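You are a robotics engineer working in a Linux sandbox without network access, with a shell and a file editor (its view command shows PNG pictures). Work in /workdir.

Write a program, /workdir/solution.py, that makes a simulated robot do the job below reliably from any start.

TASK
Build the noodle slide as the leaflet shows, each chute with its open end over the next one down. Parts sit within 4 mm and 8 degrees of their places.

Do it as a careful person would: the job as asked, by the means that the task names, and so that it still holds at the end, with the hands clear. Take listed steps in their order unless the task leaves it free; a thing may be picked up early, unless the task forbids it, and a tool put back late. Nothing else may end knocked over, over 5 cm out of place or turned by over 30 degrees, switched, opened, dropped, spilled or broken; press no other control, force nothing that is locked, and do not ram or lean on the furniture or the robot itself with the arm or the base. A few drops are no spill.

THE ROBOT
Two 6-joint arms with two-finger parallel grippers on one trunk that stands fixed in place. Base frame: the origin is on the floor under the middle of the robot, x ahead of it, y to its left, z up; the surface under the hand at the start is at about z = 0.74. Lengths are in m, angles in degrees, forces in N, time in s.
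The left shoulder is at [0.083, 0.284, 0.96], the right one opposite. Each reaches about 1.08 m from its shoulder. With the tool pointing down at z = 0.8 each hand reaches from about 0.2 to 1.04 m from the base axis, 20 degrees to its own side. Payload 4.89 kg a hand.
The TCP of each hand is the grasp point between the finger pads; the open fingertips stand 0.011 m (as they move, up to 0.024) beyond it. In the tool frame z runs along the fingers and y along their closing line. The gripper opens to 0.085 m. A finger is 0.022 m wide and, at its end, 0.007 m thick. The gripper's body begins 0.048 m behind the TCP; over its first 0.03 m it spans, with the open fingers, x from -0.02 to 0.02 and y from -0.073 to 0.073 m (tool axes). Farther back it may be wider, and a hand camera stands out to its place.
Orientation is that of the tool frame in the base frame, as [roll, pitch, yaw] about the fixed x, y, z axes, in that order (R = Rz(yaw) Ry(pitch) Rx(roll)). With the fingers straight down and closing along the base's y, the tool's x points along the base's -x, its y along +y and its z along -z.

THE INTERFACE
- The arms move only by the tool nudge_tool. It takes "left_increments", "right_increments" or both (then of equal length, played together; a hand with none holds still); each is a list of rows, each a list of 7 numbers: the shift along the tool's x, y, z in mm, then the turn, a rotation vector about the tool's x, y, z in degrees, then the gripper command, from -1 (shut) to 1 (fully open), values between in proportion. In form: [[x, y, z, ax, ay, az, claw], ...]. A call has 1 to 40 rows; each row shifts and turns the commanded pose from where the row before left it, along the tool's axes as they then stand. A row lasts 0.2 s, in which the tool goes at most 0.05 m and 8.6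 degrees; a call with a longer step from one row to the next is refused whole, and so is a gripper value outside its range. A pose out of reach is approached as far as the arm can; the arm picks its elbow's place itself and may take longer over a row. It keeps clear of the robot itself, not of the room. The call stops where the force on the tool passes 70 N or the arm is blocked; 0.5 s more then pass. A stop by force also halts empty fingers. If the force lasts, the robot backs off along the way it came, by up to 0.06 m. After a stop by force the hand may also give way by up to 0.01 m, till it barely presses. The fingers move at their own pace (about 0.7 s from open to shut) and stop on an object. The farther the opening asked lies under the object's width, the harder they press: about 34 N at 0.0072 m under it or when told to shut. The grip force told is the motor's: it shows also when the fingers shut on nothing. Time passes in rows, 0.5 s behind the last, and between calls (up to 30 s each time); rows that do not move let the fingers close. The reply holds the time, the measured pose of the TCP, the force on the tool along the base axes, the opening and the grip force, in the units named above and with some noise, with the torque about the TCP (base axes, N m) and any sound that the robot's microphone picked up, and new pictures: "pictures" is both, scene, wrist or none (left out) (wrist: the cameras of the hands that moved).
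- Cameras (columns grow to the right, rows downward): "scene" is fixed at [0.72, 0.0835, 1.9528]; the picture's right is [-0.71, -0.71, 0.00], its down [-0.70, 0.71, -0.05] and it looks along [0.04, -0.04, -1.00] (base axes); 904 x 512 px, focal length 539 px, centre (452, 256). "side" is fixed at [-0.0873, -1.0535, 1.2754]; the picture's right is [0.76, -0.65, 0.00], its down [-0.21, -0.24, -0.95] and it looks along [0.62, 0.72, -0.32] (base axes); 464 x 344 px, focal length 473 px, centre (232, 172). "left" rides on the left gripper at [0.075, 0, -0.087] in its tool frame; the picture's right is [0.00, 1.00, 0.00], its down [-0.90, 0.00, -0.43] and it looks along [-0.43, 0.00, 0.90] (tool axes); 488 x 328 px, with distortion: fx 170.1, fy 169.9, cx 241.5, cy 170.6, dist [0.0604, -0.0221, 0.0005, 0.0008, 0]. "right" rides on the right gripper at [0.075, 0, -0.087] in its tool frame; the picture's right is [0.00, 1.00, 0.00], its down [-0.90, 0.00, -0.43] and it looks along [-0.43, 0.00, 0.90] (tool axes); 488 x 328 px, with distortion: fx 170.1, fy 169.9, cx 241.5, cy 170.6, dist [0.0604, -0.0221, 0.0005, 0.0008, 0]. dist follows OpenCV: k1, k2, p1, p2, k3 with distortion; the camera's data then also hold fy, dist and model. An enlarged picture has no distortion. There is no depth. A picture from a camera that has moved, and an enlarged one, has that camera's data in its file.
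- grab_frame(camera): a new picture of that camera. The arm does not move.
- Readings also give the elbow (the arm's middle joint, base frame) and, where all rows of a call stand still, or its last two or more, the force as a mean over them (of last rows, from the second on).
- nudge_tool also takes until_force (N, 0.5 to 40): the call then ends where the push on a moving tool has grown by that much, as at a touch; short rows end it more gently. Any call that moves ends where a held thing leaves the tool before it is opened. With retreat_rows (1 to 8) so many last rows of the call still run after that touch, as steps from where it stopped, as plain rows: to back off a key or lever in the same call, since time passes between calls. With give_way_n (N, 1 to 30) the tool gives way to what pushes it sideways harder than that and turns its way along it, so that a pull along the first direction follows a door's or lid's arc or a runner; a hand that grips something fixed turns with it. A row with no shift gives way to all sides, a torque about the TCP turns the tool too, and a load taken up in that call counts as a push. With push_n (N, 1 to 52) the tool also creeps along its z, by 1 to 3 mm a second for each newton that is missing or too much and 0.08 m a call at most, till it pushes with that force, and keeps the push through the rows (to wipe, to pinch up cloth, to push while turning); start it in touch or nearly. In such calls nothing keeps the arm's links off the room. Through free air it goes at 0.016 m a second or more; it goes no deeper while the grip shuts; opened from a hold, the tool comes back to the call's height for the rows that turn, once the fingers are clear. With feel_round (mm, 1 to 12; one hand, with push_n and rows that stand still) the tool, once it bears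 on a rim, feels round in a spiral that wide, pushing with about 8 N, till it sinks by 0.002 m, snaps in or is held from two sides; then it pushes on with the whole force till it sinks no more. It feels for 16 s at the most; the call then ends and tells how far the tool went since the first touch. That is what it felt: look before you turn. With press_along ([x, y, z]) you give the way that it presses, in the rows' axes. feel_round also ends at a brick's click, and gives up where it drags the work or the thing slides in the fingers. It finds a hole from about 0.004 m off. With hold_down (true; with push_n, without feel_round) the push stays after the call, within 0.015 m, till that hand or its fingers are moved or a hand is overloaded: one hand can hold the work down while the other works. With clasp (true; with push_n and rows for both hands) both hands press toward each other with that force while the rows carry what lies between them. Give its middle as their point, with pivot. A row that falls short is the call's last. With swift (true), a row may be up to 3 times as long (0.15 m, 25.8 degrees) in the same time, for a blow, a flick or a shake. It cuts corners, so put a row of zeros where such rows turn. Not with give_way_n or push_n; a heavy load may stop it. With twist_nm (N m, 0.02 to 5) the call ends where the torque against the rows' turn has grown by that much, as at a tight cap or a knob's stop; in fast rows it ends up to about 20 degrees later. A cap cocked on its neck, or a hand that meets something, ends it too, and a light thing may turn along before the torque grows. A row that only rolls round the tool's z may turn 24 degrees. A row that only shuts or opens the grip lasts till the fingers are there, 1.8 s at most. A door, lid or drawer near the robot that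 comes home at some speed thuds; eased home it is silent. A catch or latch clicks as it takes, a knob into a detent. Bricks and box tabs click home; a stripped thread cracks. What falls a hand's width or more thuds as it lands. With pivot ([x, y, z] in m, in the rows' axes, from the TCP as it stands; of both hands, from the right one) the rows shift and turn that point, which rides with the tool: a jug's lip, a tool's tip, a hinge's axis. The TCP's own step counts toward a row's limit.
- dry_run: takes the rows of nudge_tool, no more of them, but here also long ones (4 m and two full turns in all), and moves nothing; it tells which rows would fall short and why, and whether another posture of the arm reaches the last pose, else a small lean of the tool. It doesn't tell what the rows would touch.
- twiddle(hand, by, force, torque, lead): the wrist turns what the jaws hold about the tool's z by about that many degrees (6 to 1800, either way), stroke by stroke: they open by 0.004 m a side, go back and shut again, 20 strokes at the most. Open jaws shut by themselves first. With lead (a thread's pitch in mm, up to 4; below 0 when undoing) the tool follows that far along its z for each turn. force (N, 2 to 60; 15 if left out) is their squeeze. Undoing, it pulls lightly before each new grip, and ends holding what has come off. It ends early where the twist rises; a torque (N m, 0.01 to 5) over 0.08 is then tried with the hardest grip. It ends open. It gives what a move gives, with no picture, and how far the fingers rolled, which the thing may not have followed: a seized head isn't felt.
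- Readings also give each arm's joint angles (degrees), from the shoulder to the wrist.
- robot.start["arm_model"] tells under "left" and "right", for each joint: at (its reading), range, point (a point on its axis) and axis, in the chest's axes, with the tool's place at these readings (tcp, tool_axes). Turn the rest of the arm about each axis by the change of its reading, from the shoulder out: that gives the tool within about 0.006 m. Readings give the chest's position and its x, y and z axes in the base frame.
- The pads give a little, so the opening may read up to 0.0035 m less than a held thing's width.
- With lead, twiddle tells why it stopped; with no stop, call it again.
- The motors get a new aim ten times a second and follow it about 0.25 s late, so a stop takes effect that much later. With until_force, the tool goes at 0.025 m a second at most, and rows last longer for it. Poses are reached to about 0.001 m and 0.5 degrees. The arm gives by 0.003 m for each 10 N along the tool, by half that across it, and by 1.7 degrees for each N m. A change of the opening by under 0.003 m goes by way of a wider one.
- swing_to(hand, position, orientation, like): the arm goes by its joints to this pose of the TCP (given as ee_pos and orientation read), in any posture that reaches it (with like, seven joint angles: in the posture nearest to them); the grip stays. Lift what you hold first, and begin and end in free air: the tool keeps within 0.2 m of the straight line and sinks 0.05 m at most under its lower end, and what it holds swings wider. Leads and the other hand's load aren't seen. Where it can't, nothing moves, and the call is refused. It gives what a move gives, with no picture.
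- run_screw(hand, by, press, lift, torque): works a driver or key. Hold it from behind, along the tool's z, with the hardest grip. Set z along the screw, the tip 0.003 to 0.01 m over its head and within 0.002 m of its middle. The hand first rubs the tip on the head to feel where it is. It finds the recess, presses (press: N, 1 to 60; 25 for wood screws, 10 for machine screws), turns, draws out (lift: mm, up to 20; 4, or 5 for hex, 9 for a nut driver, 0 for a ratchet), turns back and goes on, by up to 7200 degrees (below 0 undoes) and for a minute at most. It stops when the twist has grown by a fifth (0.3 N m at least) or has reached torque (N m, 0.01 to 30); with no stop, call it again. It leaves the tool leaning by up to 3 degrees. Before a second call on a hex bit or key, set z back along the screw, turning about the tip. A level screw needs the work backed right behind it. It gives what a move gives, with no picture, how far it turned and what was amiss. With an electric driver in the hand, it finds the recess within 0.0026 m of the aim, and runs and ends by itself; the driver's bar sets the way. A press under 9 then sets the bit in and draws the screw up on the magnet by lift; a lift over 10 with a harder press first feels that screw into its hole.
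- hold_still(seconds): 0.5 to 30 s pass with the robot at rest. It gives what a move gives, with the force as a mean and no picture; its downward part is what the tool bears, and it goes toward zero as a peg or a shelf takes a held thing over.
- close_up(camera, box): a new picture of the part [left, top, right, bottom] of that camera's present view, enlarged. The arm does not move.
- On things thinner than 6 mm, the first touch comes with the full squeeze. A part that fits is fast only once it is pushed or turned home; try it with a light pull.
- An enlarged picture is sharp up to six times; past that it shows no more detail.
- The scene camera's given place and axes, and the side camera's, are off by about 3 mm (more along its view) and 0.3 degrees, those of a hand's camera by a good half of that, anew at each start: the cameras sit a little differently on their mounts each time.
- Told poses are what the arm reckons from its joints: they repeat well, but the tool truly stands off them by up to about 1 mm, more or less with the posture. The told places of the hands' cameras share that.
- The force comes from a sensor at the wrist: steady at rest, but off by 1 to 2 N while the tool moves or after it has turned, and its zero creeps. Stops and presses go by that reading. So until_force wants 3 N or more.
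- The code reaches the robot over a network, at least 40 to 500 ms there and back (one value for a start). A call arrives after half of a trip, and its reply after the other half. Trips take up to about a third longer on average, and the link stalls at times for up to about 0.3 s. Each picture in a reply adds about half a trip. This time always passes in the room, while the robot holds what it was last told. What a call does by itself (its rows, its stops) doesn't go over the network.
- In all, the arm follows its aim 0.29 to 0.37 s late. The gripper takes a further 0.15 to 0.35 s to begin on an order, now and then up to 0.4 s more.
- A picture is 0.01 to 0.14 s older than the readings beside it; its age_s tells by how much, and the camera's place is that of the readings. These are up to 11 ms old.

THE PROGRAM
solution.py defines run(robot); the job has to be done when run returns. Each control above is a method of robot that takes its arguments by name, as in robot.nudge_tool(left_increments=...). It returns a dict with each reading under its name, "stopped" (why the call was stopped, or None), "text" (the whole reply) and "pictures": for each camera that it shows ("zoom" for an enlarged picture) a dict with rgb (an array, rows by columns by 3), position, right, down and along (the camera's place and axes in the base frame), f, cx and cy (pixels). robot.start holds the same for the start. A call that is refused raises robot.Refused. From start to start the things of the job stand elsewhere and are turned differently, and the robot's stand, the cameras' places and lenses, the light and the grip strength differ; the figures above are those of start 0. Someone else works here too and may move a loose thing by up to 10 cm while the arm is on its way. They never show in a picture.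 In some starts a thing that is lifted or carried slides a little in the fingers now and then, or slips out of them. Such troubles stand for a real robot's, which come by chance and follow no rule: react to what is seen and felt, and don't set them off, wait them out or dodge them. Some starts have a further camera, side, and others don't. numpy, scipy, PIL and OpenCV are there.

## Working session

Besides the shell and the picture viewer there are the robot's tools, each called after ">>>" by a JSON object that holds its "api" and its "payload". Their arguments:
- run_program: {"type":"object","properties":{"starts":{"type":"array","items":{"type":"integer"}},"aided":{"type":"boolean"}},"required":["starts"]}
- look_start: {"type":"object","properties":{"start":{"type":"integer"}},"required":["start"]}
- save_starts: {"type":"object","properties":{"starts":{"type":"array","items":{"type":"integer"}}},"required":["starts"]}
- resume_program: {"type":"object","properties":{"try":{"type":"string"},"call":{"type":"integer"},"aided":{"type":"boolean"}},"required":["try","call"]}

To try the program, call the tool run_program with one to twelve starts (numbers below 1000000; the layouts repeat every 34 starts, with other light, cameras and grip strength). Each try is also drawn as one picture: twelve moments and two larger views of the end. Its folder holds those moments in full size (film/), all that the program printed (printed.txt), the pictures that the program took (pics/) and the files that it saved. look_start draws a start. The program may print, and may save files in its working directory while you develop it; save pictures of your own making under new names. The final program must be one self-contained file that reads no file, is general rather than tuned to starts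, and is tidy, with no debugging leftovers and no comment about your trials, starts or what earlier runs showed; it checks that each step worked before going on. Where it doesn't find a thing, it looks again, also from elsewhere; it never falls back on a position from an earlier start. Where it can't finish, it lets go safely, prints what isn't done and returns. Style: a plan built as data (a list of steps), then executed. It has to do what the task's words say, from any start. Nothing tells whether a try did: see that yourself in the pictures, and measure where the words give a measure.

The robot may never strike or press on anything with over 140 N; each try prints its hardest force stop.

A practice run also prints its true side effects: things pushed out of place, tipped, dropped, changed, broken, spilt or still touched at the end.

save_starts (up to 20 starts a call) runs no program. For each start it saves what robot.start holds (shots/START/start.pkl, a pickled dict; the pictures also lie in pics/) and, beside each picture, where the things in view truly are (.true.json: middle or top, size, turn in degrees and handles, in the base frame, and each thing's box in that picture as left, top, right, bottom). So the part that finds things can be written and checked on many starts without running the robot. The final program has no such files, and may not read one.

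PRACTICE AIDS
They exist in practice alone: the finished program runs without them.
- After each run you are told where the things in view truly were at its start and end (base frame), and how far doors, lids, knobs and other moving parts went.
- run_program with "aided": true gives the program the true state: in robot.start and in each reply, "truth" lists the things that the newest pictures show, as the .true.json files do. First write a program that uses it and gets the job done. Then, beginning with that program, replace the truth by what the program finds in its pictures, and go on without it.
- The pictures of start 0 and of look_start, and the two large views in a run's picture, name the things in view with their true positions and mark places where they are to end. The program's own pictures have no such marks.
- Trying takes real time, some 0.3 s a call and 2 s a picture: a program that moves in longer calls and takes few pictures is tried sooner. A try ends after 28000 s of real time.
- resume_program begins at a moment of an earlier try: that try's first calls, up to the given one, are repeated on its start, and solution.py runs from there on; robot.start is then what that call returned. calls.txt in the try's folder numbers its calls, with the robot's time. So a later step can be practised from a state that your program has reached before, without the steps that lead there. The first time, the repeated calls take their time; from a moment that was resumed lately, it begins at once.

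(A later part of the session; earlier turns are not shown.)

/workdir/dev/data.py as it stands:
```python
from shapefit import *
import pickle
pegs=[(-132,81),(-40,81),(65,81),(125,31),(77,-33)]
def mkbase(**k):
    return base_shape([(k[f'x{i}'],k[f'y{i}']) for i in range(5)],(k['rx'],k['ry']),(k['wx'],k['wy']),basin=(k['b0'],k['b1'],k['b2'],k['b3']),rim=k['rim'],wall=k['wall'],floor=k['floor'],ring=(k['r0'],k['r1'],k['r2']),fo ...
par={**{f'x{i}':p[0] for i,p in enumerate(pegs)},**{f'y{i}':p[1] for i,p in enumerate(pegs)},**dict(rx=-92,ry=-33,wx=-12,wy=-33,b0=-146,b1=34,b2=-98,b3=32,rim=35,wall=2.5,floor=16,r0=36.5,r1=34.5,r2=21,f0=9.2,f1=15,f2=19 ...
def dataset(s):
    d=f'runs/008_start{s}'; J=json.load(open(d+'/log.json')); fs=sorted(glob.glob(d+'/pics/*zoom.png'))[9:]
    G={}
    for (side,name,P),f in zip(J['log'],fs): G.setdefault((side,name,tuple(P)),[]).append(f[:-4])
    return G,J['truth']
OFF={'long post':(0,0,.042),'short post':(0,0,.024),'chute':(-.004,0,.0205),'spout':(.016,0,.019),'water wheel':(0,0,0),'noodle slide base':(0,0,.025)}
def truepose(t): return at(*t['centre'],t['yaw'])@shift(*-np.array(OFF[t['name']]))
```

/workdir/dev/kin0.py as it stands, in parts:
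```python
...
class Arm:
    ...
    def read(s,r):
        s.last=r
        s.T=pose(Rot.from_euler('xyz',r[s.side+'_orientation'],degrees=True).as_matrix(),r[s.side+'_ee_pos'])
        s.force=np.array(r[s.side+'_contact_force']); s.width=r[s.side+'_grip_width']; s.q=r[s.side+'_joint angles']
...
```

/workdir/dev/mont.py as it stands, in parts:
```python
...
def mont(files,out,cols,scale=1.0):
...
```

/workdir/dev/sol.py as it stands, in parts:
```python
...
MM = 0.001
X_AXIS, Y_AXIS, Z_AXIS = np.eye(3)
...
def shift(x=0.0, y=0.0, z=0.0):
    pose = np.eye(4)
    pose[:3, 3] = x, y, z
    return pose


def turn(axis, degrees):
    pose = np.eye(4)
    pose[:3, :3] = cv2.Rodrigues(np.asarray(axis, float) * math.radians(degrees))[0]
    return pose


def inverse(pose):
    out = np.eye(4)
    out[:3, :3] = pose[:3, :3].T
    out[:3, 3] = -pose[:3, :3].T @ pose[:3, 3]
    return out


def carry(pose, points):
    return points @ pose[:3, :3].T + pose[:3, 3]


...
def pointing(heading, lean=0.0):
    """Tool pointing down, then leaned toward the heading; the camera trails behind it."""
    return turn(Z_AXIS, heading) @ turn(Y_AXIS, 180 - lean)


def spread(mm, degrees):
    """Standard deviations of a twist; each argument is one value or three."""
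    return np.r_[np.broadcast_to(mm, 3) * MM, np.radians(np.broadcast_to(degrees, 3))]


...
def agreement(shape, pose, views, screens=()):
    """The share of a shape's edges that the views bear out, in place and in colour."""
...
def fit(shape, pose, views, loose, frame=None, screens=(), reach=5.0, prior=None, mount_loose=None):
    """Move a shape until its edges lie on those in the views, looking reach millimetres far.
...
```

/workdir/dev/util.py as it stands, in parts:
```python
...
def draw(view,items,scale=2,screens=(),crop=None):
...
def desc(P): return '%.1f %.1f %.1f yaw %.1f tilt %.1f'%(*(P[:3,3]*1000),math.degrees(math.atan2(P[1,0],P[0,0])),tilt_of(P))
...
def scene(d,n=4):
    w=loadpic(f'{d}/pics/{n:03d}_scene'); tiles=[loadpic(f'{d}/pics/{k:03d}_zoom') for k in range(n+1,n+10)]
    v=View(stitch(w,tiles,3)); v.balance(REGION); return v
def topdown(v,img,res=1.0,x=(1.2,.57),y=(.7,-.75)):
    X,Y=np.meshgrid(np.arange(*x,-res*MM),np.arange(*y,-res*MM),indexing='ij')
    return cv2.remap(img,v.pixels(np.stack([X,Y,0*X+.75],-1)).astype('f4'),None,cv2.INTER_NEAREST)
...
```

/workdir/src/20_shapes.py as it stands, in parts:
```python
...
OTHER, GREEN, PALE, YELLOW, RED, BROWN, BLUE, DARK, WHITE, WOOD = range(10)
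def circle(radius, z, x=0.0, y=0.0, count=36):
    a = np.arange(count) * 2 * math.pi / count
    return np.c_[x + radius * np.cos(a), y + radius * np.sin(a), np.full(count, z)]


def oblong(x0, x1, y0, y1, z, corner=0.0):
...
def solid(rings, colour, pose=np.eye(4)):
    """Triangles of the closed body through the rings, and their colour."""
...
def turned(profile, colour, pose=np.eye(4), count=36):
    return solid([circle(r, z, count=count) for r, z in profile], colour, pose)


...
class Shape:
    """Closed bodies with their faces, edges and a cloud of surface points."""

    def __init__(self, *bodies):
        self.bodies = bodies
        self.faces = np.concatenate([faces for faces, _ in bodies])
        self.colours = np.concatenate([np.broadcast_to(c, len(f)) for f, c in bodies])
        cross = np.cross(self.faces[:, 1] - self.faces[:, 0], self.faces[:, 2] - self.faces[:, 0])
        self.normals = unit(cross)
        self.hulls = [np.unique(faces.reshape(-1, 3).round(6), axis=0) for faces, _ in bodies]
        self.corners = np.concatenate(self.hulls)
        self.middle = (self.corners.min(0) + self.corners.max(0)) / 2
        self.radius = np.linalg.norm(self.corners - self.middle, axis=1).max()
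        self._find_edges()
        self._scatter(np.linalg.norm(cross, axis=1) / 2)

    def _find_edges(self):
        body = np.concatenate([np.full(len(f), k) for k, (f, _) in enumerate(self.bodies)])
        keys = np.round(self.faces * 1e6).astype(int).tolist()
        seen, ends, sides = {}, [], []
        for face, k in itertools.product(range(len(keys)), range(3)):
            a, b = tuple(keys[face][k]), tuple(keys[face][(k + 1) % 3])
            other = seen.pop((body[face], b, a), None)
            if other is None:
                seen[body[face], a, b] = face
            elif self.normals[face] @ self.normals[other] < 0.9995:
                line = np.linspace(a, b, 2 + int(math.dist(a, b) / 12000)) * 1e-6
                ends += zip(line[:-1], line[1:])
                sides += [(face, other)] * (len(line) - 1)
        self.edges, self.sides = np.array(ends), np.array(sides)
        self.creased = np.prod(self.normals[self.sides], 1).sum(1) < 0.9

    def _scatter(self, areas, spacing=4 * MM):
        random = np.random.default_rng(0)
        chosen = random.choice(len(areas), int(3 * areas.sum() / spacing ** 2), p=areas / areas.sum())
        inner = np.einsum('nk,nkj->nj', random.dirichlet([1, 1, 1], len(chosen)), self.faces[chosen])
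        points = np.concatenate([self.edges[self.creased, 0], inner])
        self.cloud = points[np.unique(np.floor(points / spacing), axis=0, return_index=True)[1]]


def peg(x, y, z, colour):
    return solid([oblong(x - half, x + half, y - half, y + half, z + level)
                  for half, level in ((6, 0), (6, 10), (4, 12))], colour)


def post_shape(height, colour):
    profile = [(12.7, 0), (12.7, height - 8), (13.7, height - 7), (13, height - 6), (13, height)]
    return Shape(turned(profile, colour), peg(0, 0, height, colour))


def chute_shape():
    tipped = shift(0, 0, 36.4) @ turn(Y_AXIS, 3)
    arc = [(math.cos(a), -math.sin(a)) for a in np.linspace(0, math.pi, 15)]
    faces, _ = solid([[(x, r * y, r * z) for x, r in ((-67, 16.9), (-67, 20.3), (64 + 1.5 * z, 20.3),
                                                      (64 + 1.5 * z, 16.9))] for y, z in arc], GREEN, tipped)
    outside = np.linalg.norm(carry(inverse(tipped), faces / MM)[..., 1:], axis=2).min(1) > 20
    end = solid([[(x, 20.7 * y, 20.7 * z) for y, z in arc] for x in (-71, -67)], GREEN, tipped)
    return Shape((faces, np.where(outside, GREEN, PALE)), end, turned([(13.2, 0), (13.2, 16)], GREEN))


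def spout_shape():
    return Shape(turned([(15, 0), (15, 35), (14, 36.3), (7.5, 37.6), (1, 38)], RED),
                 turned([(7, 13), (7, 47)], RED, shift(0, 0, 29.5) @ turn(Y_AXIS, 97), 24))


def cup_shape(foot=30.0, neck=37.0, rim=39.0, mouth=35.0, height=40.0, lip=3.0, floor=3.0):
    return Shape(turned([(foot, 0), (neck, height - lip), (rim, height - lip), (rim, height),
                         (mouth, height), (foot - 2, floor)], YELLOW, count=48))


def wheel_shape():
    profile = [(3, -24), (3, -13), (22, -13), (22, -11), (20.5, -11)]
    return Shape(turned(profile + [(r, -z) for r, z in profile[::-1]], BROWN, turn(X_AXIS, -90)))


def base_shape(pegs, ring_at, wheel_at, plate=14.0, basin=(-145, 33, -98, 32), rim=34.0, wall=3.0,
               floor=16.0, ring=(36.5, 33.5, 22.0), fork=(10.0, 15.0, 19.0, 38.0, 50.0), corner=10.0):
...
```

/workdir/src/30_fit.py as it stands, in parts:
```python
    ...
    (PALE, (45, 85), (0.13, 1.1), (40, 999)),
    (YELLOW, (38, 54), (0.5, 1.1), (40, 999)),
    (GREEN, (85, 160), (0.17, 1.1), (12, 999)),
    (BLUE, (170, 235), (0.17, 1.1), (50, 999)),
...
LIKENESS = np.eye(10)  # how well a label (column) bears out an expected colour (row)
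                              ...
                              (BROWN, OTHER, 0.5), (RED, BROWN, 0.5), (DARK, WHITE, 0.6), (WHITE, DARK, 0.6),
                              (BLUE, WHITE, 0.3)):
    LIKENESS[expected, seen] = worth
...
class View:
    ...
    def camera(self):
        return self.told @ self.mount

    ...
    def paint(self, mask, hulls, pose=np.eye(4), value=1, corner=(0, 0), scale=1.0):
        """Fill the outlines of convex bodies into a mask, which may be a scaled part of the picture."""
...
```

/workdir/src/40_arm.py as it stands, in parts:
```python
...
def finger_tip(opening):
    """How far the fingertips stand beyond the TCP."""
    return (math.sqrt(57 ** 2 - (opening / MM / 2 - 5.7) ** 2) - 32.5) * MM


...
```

```bash
cd /workdir && python3 - <<'EOF'
s=open('src/30_fit.py').read()
s=s.replace('''    (YELLOW, (38, 54), (0.5, 1.1), (40, 999)),
''','''    (YELLOW, (37, 54), (0.45, 1.1), (40, 999)),
    (YELLOW, (35, 54), (0.5, 1.1), (40, 999)),
    (YELLOW, (33.5, 54), (0.57, 1.1), (40, 999)),
''').replace('(BLUE, WHITE, 0.3))','(BLUE, WHITE, 0.3), (BLUE, OTHER, 0.5))')
open('src/30_fit.py','w').write(s)
s=open('src/20_shapes.py').read()
s=s.replace('''    def __init__(self, *bodies):
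''','''    def __init__(self, *bodies, spacing=4 * MM):
''').replace("self._scatter(np.linalg.norm(cross, axis=1) / 2)","self._scatter(np.linalg.norm(cross, axis=1) / 2, spacing)").replace("def _scatter(self, areas, spacing=4 * MM):","def _scatter(self, areas, spacing):")
s=s.replace('''        self._find_edges()
''','''        self.body = np.concatenate([np.full(len(f), k) for k, (f, _) in enumerate(bodies)])
        self._find_edges()
''').replace('''        body = np.concatenate([np.full(len(f), k) for k, (f, _) in enumerate(self.bodies)])
        keys''','''        keys''').replace("(body[face], b, a)","(self.body[face], b, a)").replace("seen[body[face], a, b]","seen[self.body[face], a, b]").replace("        self.bodies = bodies\n","")
s=s.replace('''

def peg(x''','''
    def patches(self, eye):
        """Colour and corners of each patch that faces the eye, in the order for painting them."""
        facing = (self.normals * (eye - self.faces[:, 0])).sum(1) > 0
        order = 10 * self.body - self.colours
        return [(-key % 10, self.faces[facing & (order == key)].reshape(-1, 3)) for key in np.unique(order[facing])]


def peg(x''',1)
s=s.replace("return Shape((faces, np.where(outside, GREEN, PALE)), end, turned([(13.2, 0), (13.2, 16)], GREEN))","return Shape(turned([(13.2, 0), (13.2, 16)], GREEN), (faces, np.where(outside, GREEN, PALE)), end)")
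s=s.replace("def cup_shape(foot=30.0, neck=37.0, rim=39.0, mouth=35.0, height=40.0, lip=3.0, floor=3.0):","def cup_shape(foot=31.0, neck=38.0, rim=40.5, mouth=37.0, height=42.0, lip=4.0, floor=3.0):")
s+='''

def leaflet_shape():
    card = solid([oblong(0, 300, -209, 209, z) for z in (-1, 0)], WHITE, turn(Y_AXIS, -60))
    return Shape(card, spacing=9 * MM)
'''
open('src/20_shapes.py','w').write(s)
EOF
git mv 2>/dev/null; mv src/40_arm.py src/22_robot.py
cat > src/25_kinds.py <<'EOF'


# ---------------------------------------------------------------- the kinds of parts

class Grip:
    """A way to hold a part: the pads meet it at centre, and their tips reach bite beyond that."""

    def __init__(self, centre, frame, width, bite, cost):
        self.width, self.cost = width * MM, cost
        self.pose = shift(*np.multiply(centre, MM)) @ frame @ shift(0, 0, bite * MM - finger_tip(self.width))
        self.opening = self.width + 13 * MM
        self.fits = None


def post_grips(height):
    levels = ((height - 17, 15, 0), (height / 2, 8, 1)) if height > 50 else ((24, 9, 0), (26, 5, 0.4), (18, 8, 1))
    return [Grip((0, 0, level), pointing(heading, lean), 26, bite, cost + (lean < 0))
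            for heading in range(0, 360, 15) for lean in range(-135, 136, 15) for level, bite, cost in levels]


def chute_grips():
    grips = []
    for heading, lean in itertools.product((0, 180), range(-135, 136, 15)):
        frame = pointing(heading, lean)
        for x in (0, -25, 25):
            level, cost = 34 - x * 0.052, (lean < 0) + abs(x) / 25
            grips += [Grip((x, 0, level), turn(X_AXIS, roll) @ frame, 40, 10, cost + (roll / 12) ** 2)
                      for roll in (0, -8, 8, -15, 15)]
            grips += [Grip((x, side * 17, level - 5), turn(X_AXIS, -side * 25) @ frame, 7, 4, cost + 4)
                      for side in (-1, 1) if abs(lean) <= 45]
        if abs(lean) <= 60:
            grips.append(Grip((-69, 0, 40), turn(Y_AXIS, 3) @ pointing(heading + 90, lean), 4, 11, 4 + (lean < 0)))
    return grips


def spout_grips():
    return [Grip((0, 0, level), pointing(heading, lean), 30, bite, cost + (lean < 0))
            for heading in (0, 15, 30, 150, 165, 180, 195, 210, 330, 345) for lean in range(-135, 136, 15)
            for level, bite, cost in ((24, 9, 0), (26, 5, 0.4), (18, 8, 1))]


def cup_grips():
    return [Grip((37 * math.cos(math.radians(a)), 37 * math.sin(math.radians(a)), 36),
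                 turn(Z_AXIS, a) @ turn(Y_AXIS, 8) @ pointing(heading, lean), 6, 6, lean < 0)
            for a in range(0, 360, 15) for heading in (-90, 90) for lean in range(-60, 61, 15)]


def wheel_grips():
    grips = []
    for spin, heading in itertools.product(range(0, 360, 15), (0, 180)):
        spun = turn(Y_AXIS, spin)
        grips += [Grip((0, 0, 0), spun @ pointing(heading + 90, lean), 44, 8, 0.5 + (lean < 0))
                  for lean in range(-45, 46, 15)]
        grips.append(Grip((0, 0, 0), spun @ pointing(heading), 48, 8, 0))
    return grips


class Kind:
    """A sort of thing. rests are the ways it can lie, the proper one first; twins are the turns
    that leave it the same; depth is how far it goes down into its seat."""

    def __init__(self, name, shape, colours, rests=(), twins=(np.eye(4),), grips=(), depth=12, height=0):
        self.name, self.shape, self.colours, self.grips = name, shape, colours, grips
        self.twins, self.depth, self.height = np.array(twins), depth * MM, height * MM
        self.rests = [shift(0, 0, -carry(r, shape.corners)[:, 2].min()) @ r for r in (np.eye(4), *rests)]


def turns(axis, step):
    return [turn(axis, angle) for angle in range(0, 360, step)]


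SITES = {'first peg': (-132, 81, 14), 'second peg': (-40, 81, 14), 'third peg': (65.3, 81, 14),
         'fourth peg': (125.5, 32, 14), 'fifth peg': (77.3, -32.5, 14),
         'ring': (-91.6, -33, 16), 'forks': (-12, -33, 41.5)}
PEGS = [site for site in SITES if site.endswith('peg')]

BASE = Kind('base', base_shape([SITES[site][:2] for site in PEGS], SITES['ring'][:2], SITES['forks'][:2],
                               basin=(-146, 34, -98, 32), rim=35, wall=2.5, ring=(36.5, 34.5, 21),
                               fork=(9.2, 15, 19, 38.5, 50), corner=12), (BLUE, WHITE, DARK))
LEAFLET = Kind('leaflet', leaflet_shape(), (WHITE,))
LONG_POST = Kind('long post', post_shape(72, GREEN), (GREEN, PALE), [turn(X_AXIS, 90)], turns(Z_AXIS, 90),
                 post_grips(72), height=72)
SHORT_POST = Kind('short post', post_shape(36, YELLOW), (YELLOW,), [turn(X_AXIS, 90)], turns(Z_AXIS, 90),
                  post_grips(36), height=36)
CHUTE = Kind('chute', chute_shape(), (GREEN, PALE),
             [turn(Y_AXIS, -16), turn(X_AXIS, 78), turn(X_AXIS, -78), turn(Y_AXIS, -93), turn(Y_AXIS, 177)],
             grips=chute_grips())
SPOUT = Kind('spout', spout_shape(), (RED,),
             [turn(Y_AXIS, 10) @ turn(X_AXIS, 90), turn(Y_AXIS, 10) @ turn(X_AXIS, -90), turn(Y_AXIS, 175)],
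             grips=spout_grips())
CUP = Kind('cup', cup_shape(), (YELLOW,), [turn(X_AXIS, 76), turn(X_AXIS, 180)], turns(Z_AXIS, 15), cup_grips(),
           depth=7)
WHEEL = Kind('water wheel', wheel_shape(), (BROWN,), [turn(X_AXIS, 60)],
             [flip @ spin for flip in turns(Z_AXIS, 180) for spin in turns(Y_AXIS, 15)], wheel_grips(), depth=32)
EOF
cat > src/34_search.py <<'EOF'


# ---------------------------------------------------------------- finding things in a picture

TABLE = 0.74


def is_round(kind, rest):
    """Whether turning a resting thing about the vertical hardly changes its look."""
    return kind in (LONG_POST, SHORT_POST, CUP) and abs(rest[2, 2]) > 0.99


class Window:
    """A coarse cut-out round a pixel that tells for each colour how well the picture bears it out."""

    def __init__(self, view, pixel, radius, grain, claimed, unknown):
        density = view.density(view.point(pixel, TABLE + 0.02))
        self.view, self.grain, self.scale = view, grain, 1 / (grain * density)
        self.corner = np.asarray(pixel) - radius * density
        size = round(2 * radius / grain)
        warp = np.c_[np.eye(2), 0.25 / self.scale - self.corner] * 2 * self.scale

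        def cut(image, outside):
            return cv2.warpAffine(image, warp, (2 * size, 2 * size), flags=cv2.INTER_NEAREST, borderValue=outside)

        labels, known = cut(view.labels, OTHER), cut(unknown, 1) == 0
        worth = (2 * LIKENESS[:, labels] * (cut(claimed, 0) > 0) - 1) * known
        self.evidence = worth.reshape(-1, size, 2, size, 2).mean((2, 4)).astype(np.float32)

    def slide(self, shape, pose):
        """Shift a shape level to where it covers the most of its colours; that area, and the pose."""
        view = self.view
        pixels = view.pixels(carry(pose, shape.corners))
        size = np.ceil(np.ptp(pixels, axis=0) * self.scale).astype(int) + 1
        if size.max() >= self.evidence.shape[1]:
            return -1, pose
        stamp = np.zeros(size[::-1], np.uint8)
        for colour, corners in shape.patches(carry(inverse(pose), view.camera[:3, 3])):
            view.paint(stamp, [corners], pose, colour, pixels.min(0), self.scale)
        scores = sum(cv2.matchTemplate(self.evidence[colour], np.float32(stamp == colour), cv2.TM_CCORR)
                     for colour in np.unique(shape.colours))
        _, score, _, at = cv2.minMaxLoc(scores)
        middle = carry(pose, shape.middle)
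        moved = view.point(view.pixels(middle) + self.corner + np.divide(at, self.scale) - pixels.min(0), middle[2])
        return score * self.grain ** 2, shift(*(moved - middle)) @ pose


def explain(view, kinds, pixel, claimed, unknown, level, screens=()):
    """The kind and pose that best explain the colours round a pixel, with the edges' agreement."""
    radius = max(kind.shape.radius for kind in kinds) / MM
    window = Window(view, pixel, 2.3 * radius, max(1.2, radius / 35), claimed, unknown)
    guesses = []
    for kind in kinds:
        for order, rest in enumerate(kind.rests):
            yaws = [0] if is_round(kind, rest) else range(-40, 41, 5) if kind is LEAFLET else range(0, 360, 10)
            scored = []
            for yaw in yaws:
                pose = shift(0, 0, level) @ turn(Z_AXIS, yaw) @ rest
                middle = carry(pose, kind.shape.middle)
                scored.append(window.slide(kind.shape, shift(*(view.point(pixel, middle[2]) - middle)) @ pose))
            for k, (score, pose) in enumerate(scored):
                if score >= max(scored[k - 1][0], scored[(k + 1) % len(scored)][0], 1):
                    score, pose = window.slide(kind.shape, pose)
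                    guesses.append((score * (1, 0.93, 0.85)[min(order + (kind is not CHUTE) * order, 2)],
                                    kind, pose, 0.3 if order == 0 else 4))
    best = (0, 0, None, None)
    for score, kind, pose, tilt in sorted(guesses, key=lambda guess: -guess[0])[:6]:
        if score > best[0]:
            pose = fit(kind.shape, pose, [view], spread((15, 15, 1), (tilt, tilt, 15)), screens=screens,
                       reach=3 + kind.shape.radius / MM / 15)
            quality = agreement(kind.shape, pose, [view], screens)
            best = max(best, (score * quality, quality, kind, pose), key=lambda entry: entry[0])
    return best[1:]


def blobs(view, colours, bounds, least, known):
    """Masks of the connected areas of some colours that lie over the table, the largest first."""
    mask = np.uint8(np.isin(view.labels, colours) & (known == 0) & (view.blind == 0))
    mask = cv2.morphologyEx(cv2.morphologyEx(mask, cv2.MORPH_OPEN, np.ones((3, 3))), cv2.MORPH_CLOSE, np.ones((5, 5)))
    _, numbers, stats, centres = cv2.connectedComponentsWithStats(mask)
    for k in np.argsort(-stats[1:, cv2.CC_STAT_AREA])[:60] + 1:
        point = view.point(centres[k], TABLE + 0.02)
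        inside = (point[:2] > bounds[0]).all() and (point[:2] < bounds[1]).all()
        if inside and stats[k, cv2.CC_STAT_AREA] > least * view.density(point) ** 2:
            yield np.uint8(numbers == k)


def thickest(mask):
    """The pixel deepest inside a mask, and its depth."""
    x, y, width, height = cv2.boundingRect(mask)
    depths = cv2.distanceTransform(np.pad(mask[y:y + height, x:x + width], 1), cv2.DIST_L2, 3)
    _, depth, _, at = cv2.minMaxLoc(depths)
    return np.add(at, (x - 1, y - 1)), depth


def find_large(view, kind, bounds, screens=()):
    """The pose of the base or the leaflet, or None."""
    found = []
    seeds = blobs(view, kind.colours[:1], bounds, 3000 if kind is BASE else 15000, view.blind)
    for blob in itertools.islice(seeds, 4):
        rows, columns = np.nonzero(blob[::4, ::4])
        claimed = np.ones_like(blob) if kind is BASE else blob
        found.append(explain(view, [kind], (4 * columns.mean(), 4 * rows.mean()), claimed, view.blind, TABLE, screens))
    quality, _, pose = max(found, key=lambda entry: entry[0], default=(0, None, None))
    return pose if quality > 0.25 else None


def find_parts(view, kinds, bounds, known, level_at, screens=()):
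    """Quality, kind and pose of every part in a view outside the known mask."""
    found, known = [], known | view.blind
    for colours in dict.fromkeys(kind.colours for kind in kinds):
        family = [kind for kind in kinds if kind.colours == colours]
        for blob in blobs(view, colours, bounds, 120, known):
            claimed = cv2.dilate(blob, np.ones((7, 7)))
            for _ in range(10):
                pixel, depth = thickest(blob) if blob.any() else ((0, 0), 0)
                point = view.point(pixel, TABLE + 0.02)
                density = view.density(point)
                if depth < 4 * density:
                    break
                quality, kind, pose = explain(view, family, pixel, claimed, known, level_at(point), screens)
                if quality > 0.2:
                    found.append((quality, kind, pose))
                    covered = view.paint(np.zeros_like(blob), kind.shape.hulls, pose)
                    known |= covered
                    blob[cv2.dilate(covered, np.ones((round(4 * density) | 1,) * 2)) > 0] = 0
                else:
                    cv2.circle(blob, pixel.tolist(), round(depth + 20 * density), 0, -1)
    return found
EOF
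cat > dev/t.py <<'EOF'
from data import *
import time
ims=[]
B=np.array([(0.56,-0.75),(1.4,0.8)])
for s in (0,5,13):
    v=scene(f'runs/008_start{s}'); t=time.time(); T=dataset(s)[1]
    b=find_large(v,BASE,B); print('base',desc(b),agreement(BASE.shape,b,[v]),time.time()-t)
    l=find_large(v,LEAFLET,B); print('leaflet',desc(l),agreement(LEAFLET.shape,l,[v]),time.time()-t)
    known=v.paint(np.zeros_like(v.blind),LEAFLET.shape.hulls,l)
    F=find_parts(v,[LONG_POST,SHORT_POST,CHUTE,SPOUT,CUP,WHEEL],B,known,lambda p:TABLE+0.002); print(time.time()-t)
    for q,k,P in F:
        m=carry(P,k.shape.middle); tt=min(T,key=lambda t:np.linalg.norm(m-t['centre']))
        print('  %.2f %s %s | %s %s %s'%(q,k.name,desc(P),tt['name'][:5],np.round((m-tt['centre'])*1000),(tt['yaw'],tt['tilt']) if k in(CHUTE,SPOUT,WHEEL) else ''))
    im=draw(v,[(k.shape,P) for q,k,P in F]+[(BASE.shape,b),(LEAFLET.shape,l)],scale=1)
    ims.append(topdown(v,cv2.erode(im,np.ones((2,2))),1.3))
mont(ims,'dev/m.png',1)
EOF
python3 dev/t.py
```

```text
base 876.7 -61.3 734.9 yaw -89.5 tilt 0.1 0.6272626516404324 0.13285541534423828
leaflet 1019.3 -38.2 748.3 yaw 1.1 tilt 0.2 0.7842839875171344 0.3075733184814453
3.289466142654419
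  0.87 chute 773.3 -318.7 741.2 yaw -90.2 tilt 0.5 | chute [-3.  1. -4.] (-90.0, 0)
  0.85 chute 852.3 -318.8 741.3 yaw -90.2 tilt 0.5 | chute [-3.  1. -4.] (-90.0, 0)
  0.64 chute 675.7 -468.2 745.2 yaw -11.9 tilt 17.5 | chute [-6. -0. -1.] (167.0, 0)
  0.70 chute 931.4 -319.2 741.2 yaw -90.1 tilt 0.5 | chute [-3.  1. -4.] (-90.0, 0)
  0.63 long post 799.0 474.2 741.8 yaw 24.2 tilt 0.1 | long  [-1. -1.  2.] 
  0.68 long post 1022.8 231.1 741.9 yaw -5.3 tilt 0.1 | long  [-3.  0.  2.] 
  0.68 long post 735.5 246.5 741.9 yaw 3.3 tilt 0.1 | long  [-1.  1. -2.] 
  0.64 long post 880.0 189.4 741.9 yaw 15.2 tilt 0.1 | long  [-2.  0. -2.] 
  0.69 long post 712.3 176.5 741.9 yaw 13.0 tilt 0.1 | long  [-2.  1. -2.] 
  0.65 long post 671.5 106.8 742.0 yaw -23.7 tilt 0.1 | long  [-1.  2.  2.] 
  0.57 cup 927.4 305.1 742.4 yaw -14.4 tilt 0.4 | long  [-99.  74. -19.] 
  0.51 short post 982.3 467.1 742.1 yaw 6.7 tilt 0.1 | short [-3. -1.  2.] 
  0.67 short post 684.8 17.8 742.2 yaw 18.7 tilt 0.1 | short [-2.  2.  2.] 
  0.61 short post 746.9 362.4 742.0 yaw -12.6 tilt 0.1 | short [-1.  0. -2.] 
  0.79 spout 668.8 -63.8 779.9 yaw 93.7 tilt 174.3 | spout [-3.  1.  1.] (94.0, 0)
  0.62 water wheel 902.1 -439.6 763.9 yaw -90.1 tilt 0.0 | water [-3.  0. -5.] (-90.0, 11)
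base 849.4 43.8 740.5 yaw -88.4 tilt 0.5 0.5407136371669117 0.12765789031982422
leaflet 1004.6 40.0 753.0 yaw 1.6 tilt 0.7 0.6846870358563841 0.3609342575073242
4.659508943557739
  0.55 chute 988.6 -297.8 745.3 yaw -90.7 tilt 15.1 | chute [-2. 31.  2.] (-91.0, 16)
  0.67 chute 1020.7 -226.7 745.6 yaw 176.9 tilt 14.2 | chute [-1. -7.  2.] (176.0, 16)
  0.71 chute 991.2 -337.8 745.9 yaw -91.6 tilt 16.9 | chute [ 1. -8.  2.] (-91.0, 16)
  0.67 chute 696.7 -229.2 742.5 yaw -90.0 tilt 0.2 | chute [-0. -9. -2.] (-90.0, 0)
  0.70 chute 776.7 -229.7 741.8 yaw -90.0 tilt 0.1 | chute [  1. -10.  -3.] (-90.0, 0)
  0.69 long post 683.7 562.1 742.0 yaw -27.0 tilt 0.4 | long  [-1. -5.  2.] 
  0.63 long post 914.3 289.9 742.0 yaw 17.9 tilt 0.2 | long  [ 0. -5. -2.] 
  0.70 long post 814.7 368.1 742.0 yaw 11.4 tilt 0.3 | long  [-0. -5. -2.] 
  0.67 long post 723.2 391.3 742.1 yaw 20.7 tilt 0.3 | long  [-1. -5. -2.] 
  0.66 long post 619.7 365.6 742.2 yaw -10.5 tilt 0.3 | long  [-1. -4.  2.] 
  0.66 long post 696.1 312.0 742.0 yaw 2.1 tilt 0.3 | long  [-1. -5. -2.] 
  0.46 cup 932.1 410.9 743.0 yaw -7.5 tilt 0.0 | long  [ 18. 116. -22.] 
  0.63 short post 994.7 292.9 742.1 yaw 5.5 tilt 0.2 | short [-1. -5.  2.] 
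  0.65 short post 667.7 42.0 742.2 yaw 21.3 tilt 0.1 | short [-1. -5.  2.] 
  0.55 short post 645.6 200.0 742.2 yaw 8.1 tilt 0.1 | short [-1. -5.  2.] 
  0.69 spout 802.6 -358.8 742.0 yaw -98.9 tilt 0.2 | spout [  1. -12.  -2.] (-99.0, 0)
  0.62 water wheel 907.4 -352.5 764.0 yaw -90.2 tilt 0.2 | water [  2. -13.  -5.] (-90.0, 11)
base 807.6 41.3 737.6 yaw 179.3 tilt 0.7 0.5334633241992673 0.13844728469848633
leaflet 1036.2 32.4 749.8 yaw -11.9 tilt 0.3 0.6877692722861442 0.3588736057281494
6.782829761505127
  0.80 chute 713.8 -435.2 742.3 yaw 24.1 tilt 0.2 | chute [-13.  -2.   1.] (24.0, 0)
  0.49 chute 768.4 -224.8 741.9 yaw -90.5 tilt 0.1 | chute [-8. -5. -3.] (-90.0, 0)
  0.67 chute 844.1 -224.7 741.3 yaw -90.3 tilt 0.5 | chute [-11.  -5.  -4.] (-90.0, 0)
  0.77 chute 999.5 -335.1 741.6 yaw -99.9 tilt 0.5 | chute [-13.  -3.   1.] (-100.0, 0)
  0.68 long post 892.5 581.5 741.9 yaw 18.8 tilt 0.3 | long  [-7. -5.  2.] 
  0.64 long post 693.6 589.6 741.9 yaw 8.0 tilt 0.2 | long  [-7. -2.  2.] 
  0.62 long post 1012.9 325.1 741.9 yaw -40.2 tilt 0.1 | long  [-9. -4.  2.] 
  0.60 long post 784.4 193.1 742.0 yaw 3.8 tilt 0.2 | long  [-9. -3.  2.] 
  0.56 long post 618.6 132.7 742.1 yaw 25.3 tilt 0.1 | long  [-9. -1.  2.] 
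  0.58 long post 643.3 196.7 742.1 yaw -19.0 tilt 0.2 | long  [-10.  -1.   2.] 
  0.57 cup 919.6 305.8 743.6 yaw -9.9 tilt 0.6 | short [  2. 105.   1.] 
  0.23 short post 931.6 307.6 756.3 yaw 118.1 tilt 91.4 | long  [-69. -10. -26.] 
  0.59 short post 906.7 197.7 742.2 yaw -22.5 tilt 0.1 | short [-10.  -3.   2.] 
  0.63 short post 949.5 449.6 742.1 yaw 29.4 tilt 0.1 | short [-7. -3. -2.] 
  0.53 short post 810.1 358.5 742.1 yaw 20.1 tilt 0.1 | short [-8. -3. -2.] 
  0.66 spout 784.0 -319.9 741.7 yaw -96.3 tilt 0.1 | spout [-12.  -4.  -2.] (-96.0, 0)
  0.60 water wheel 893.7 -346.0 763.8 yaw -90.1 tilt 0.1 | water [-11.  -6.  -5.] (-90.0, 11)
```

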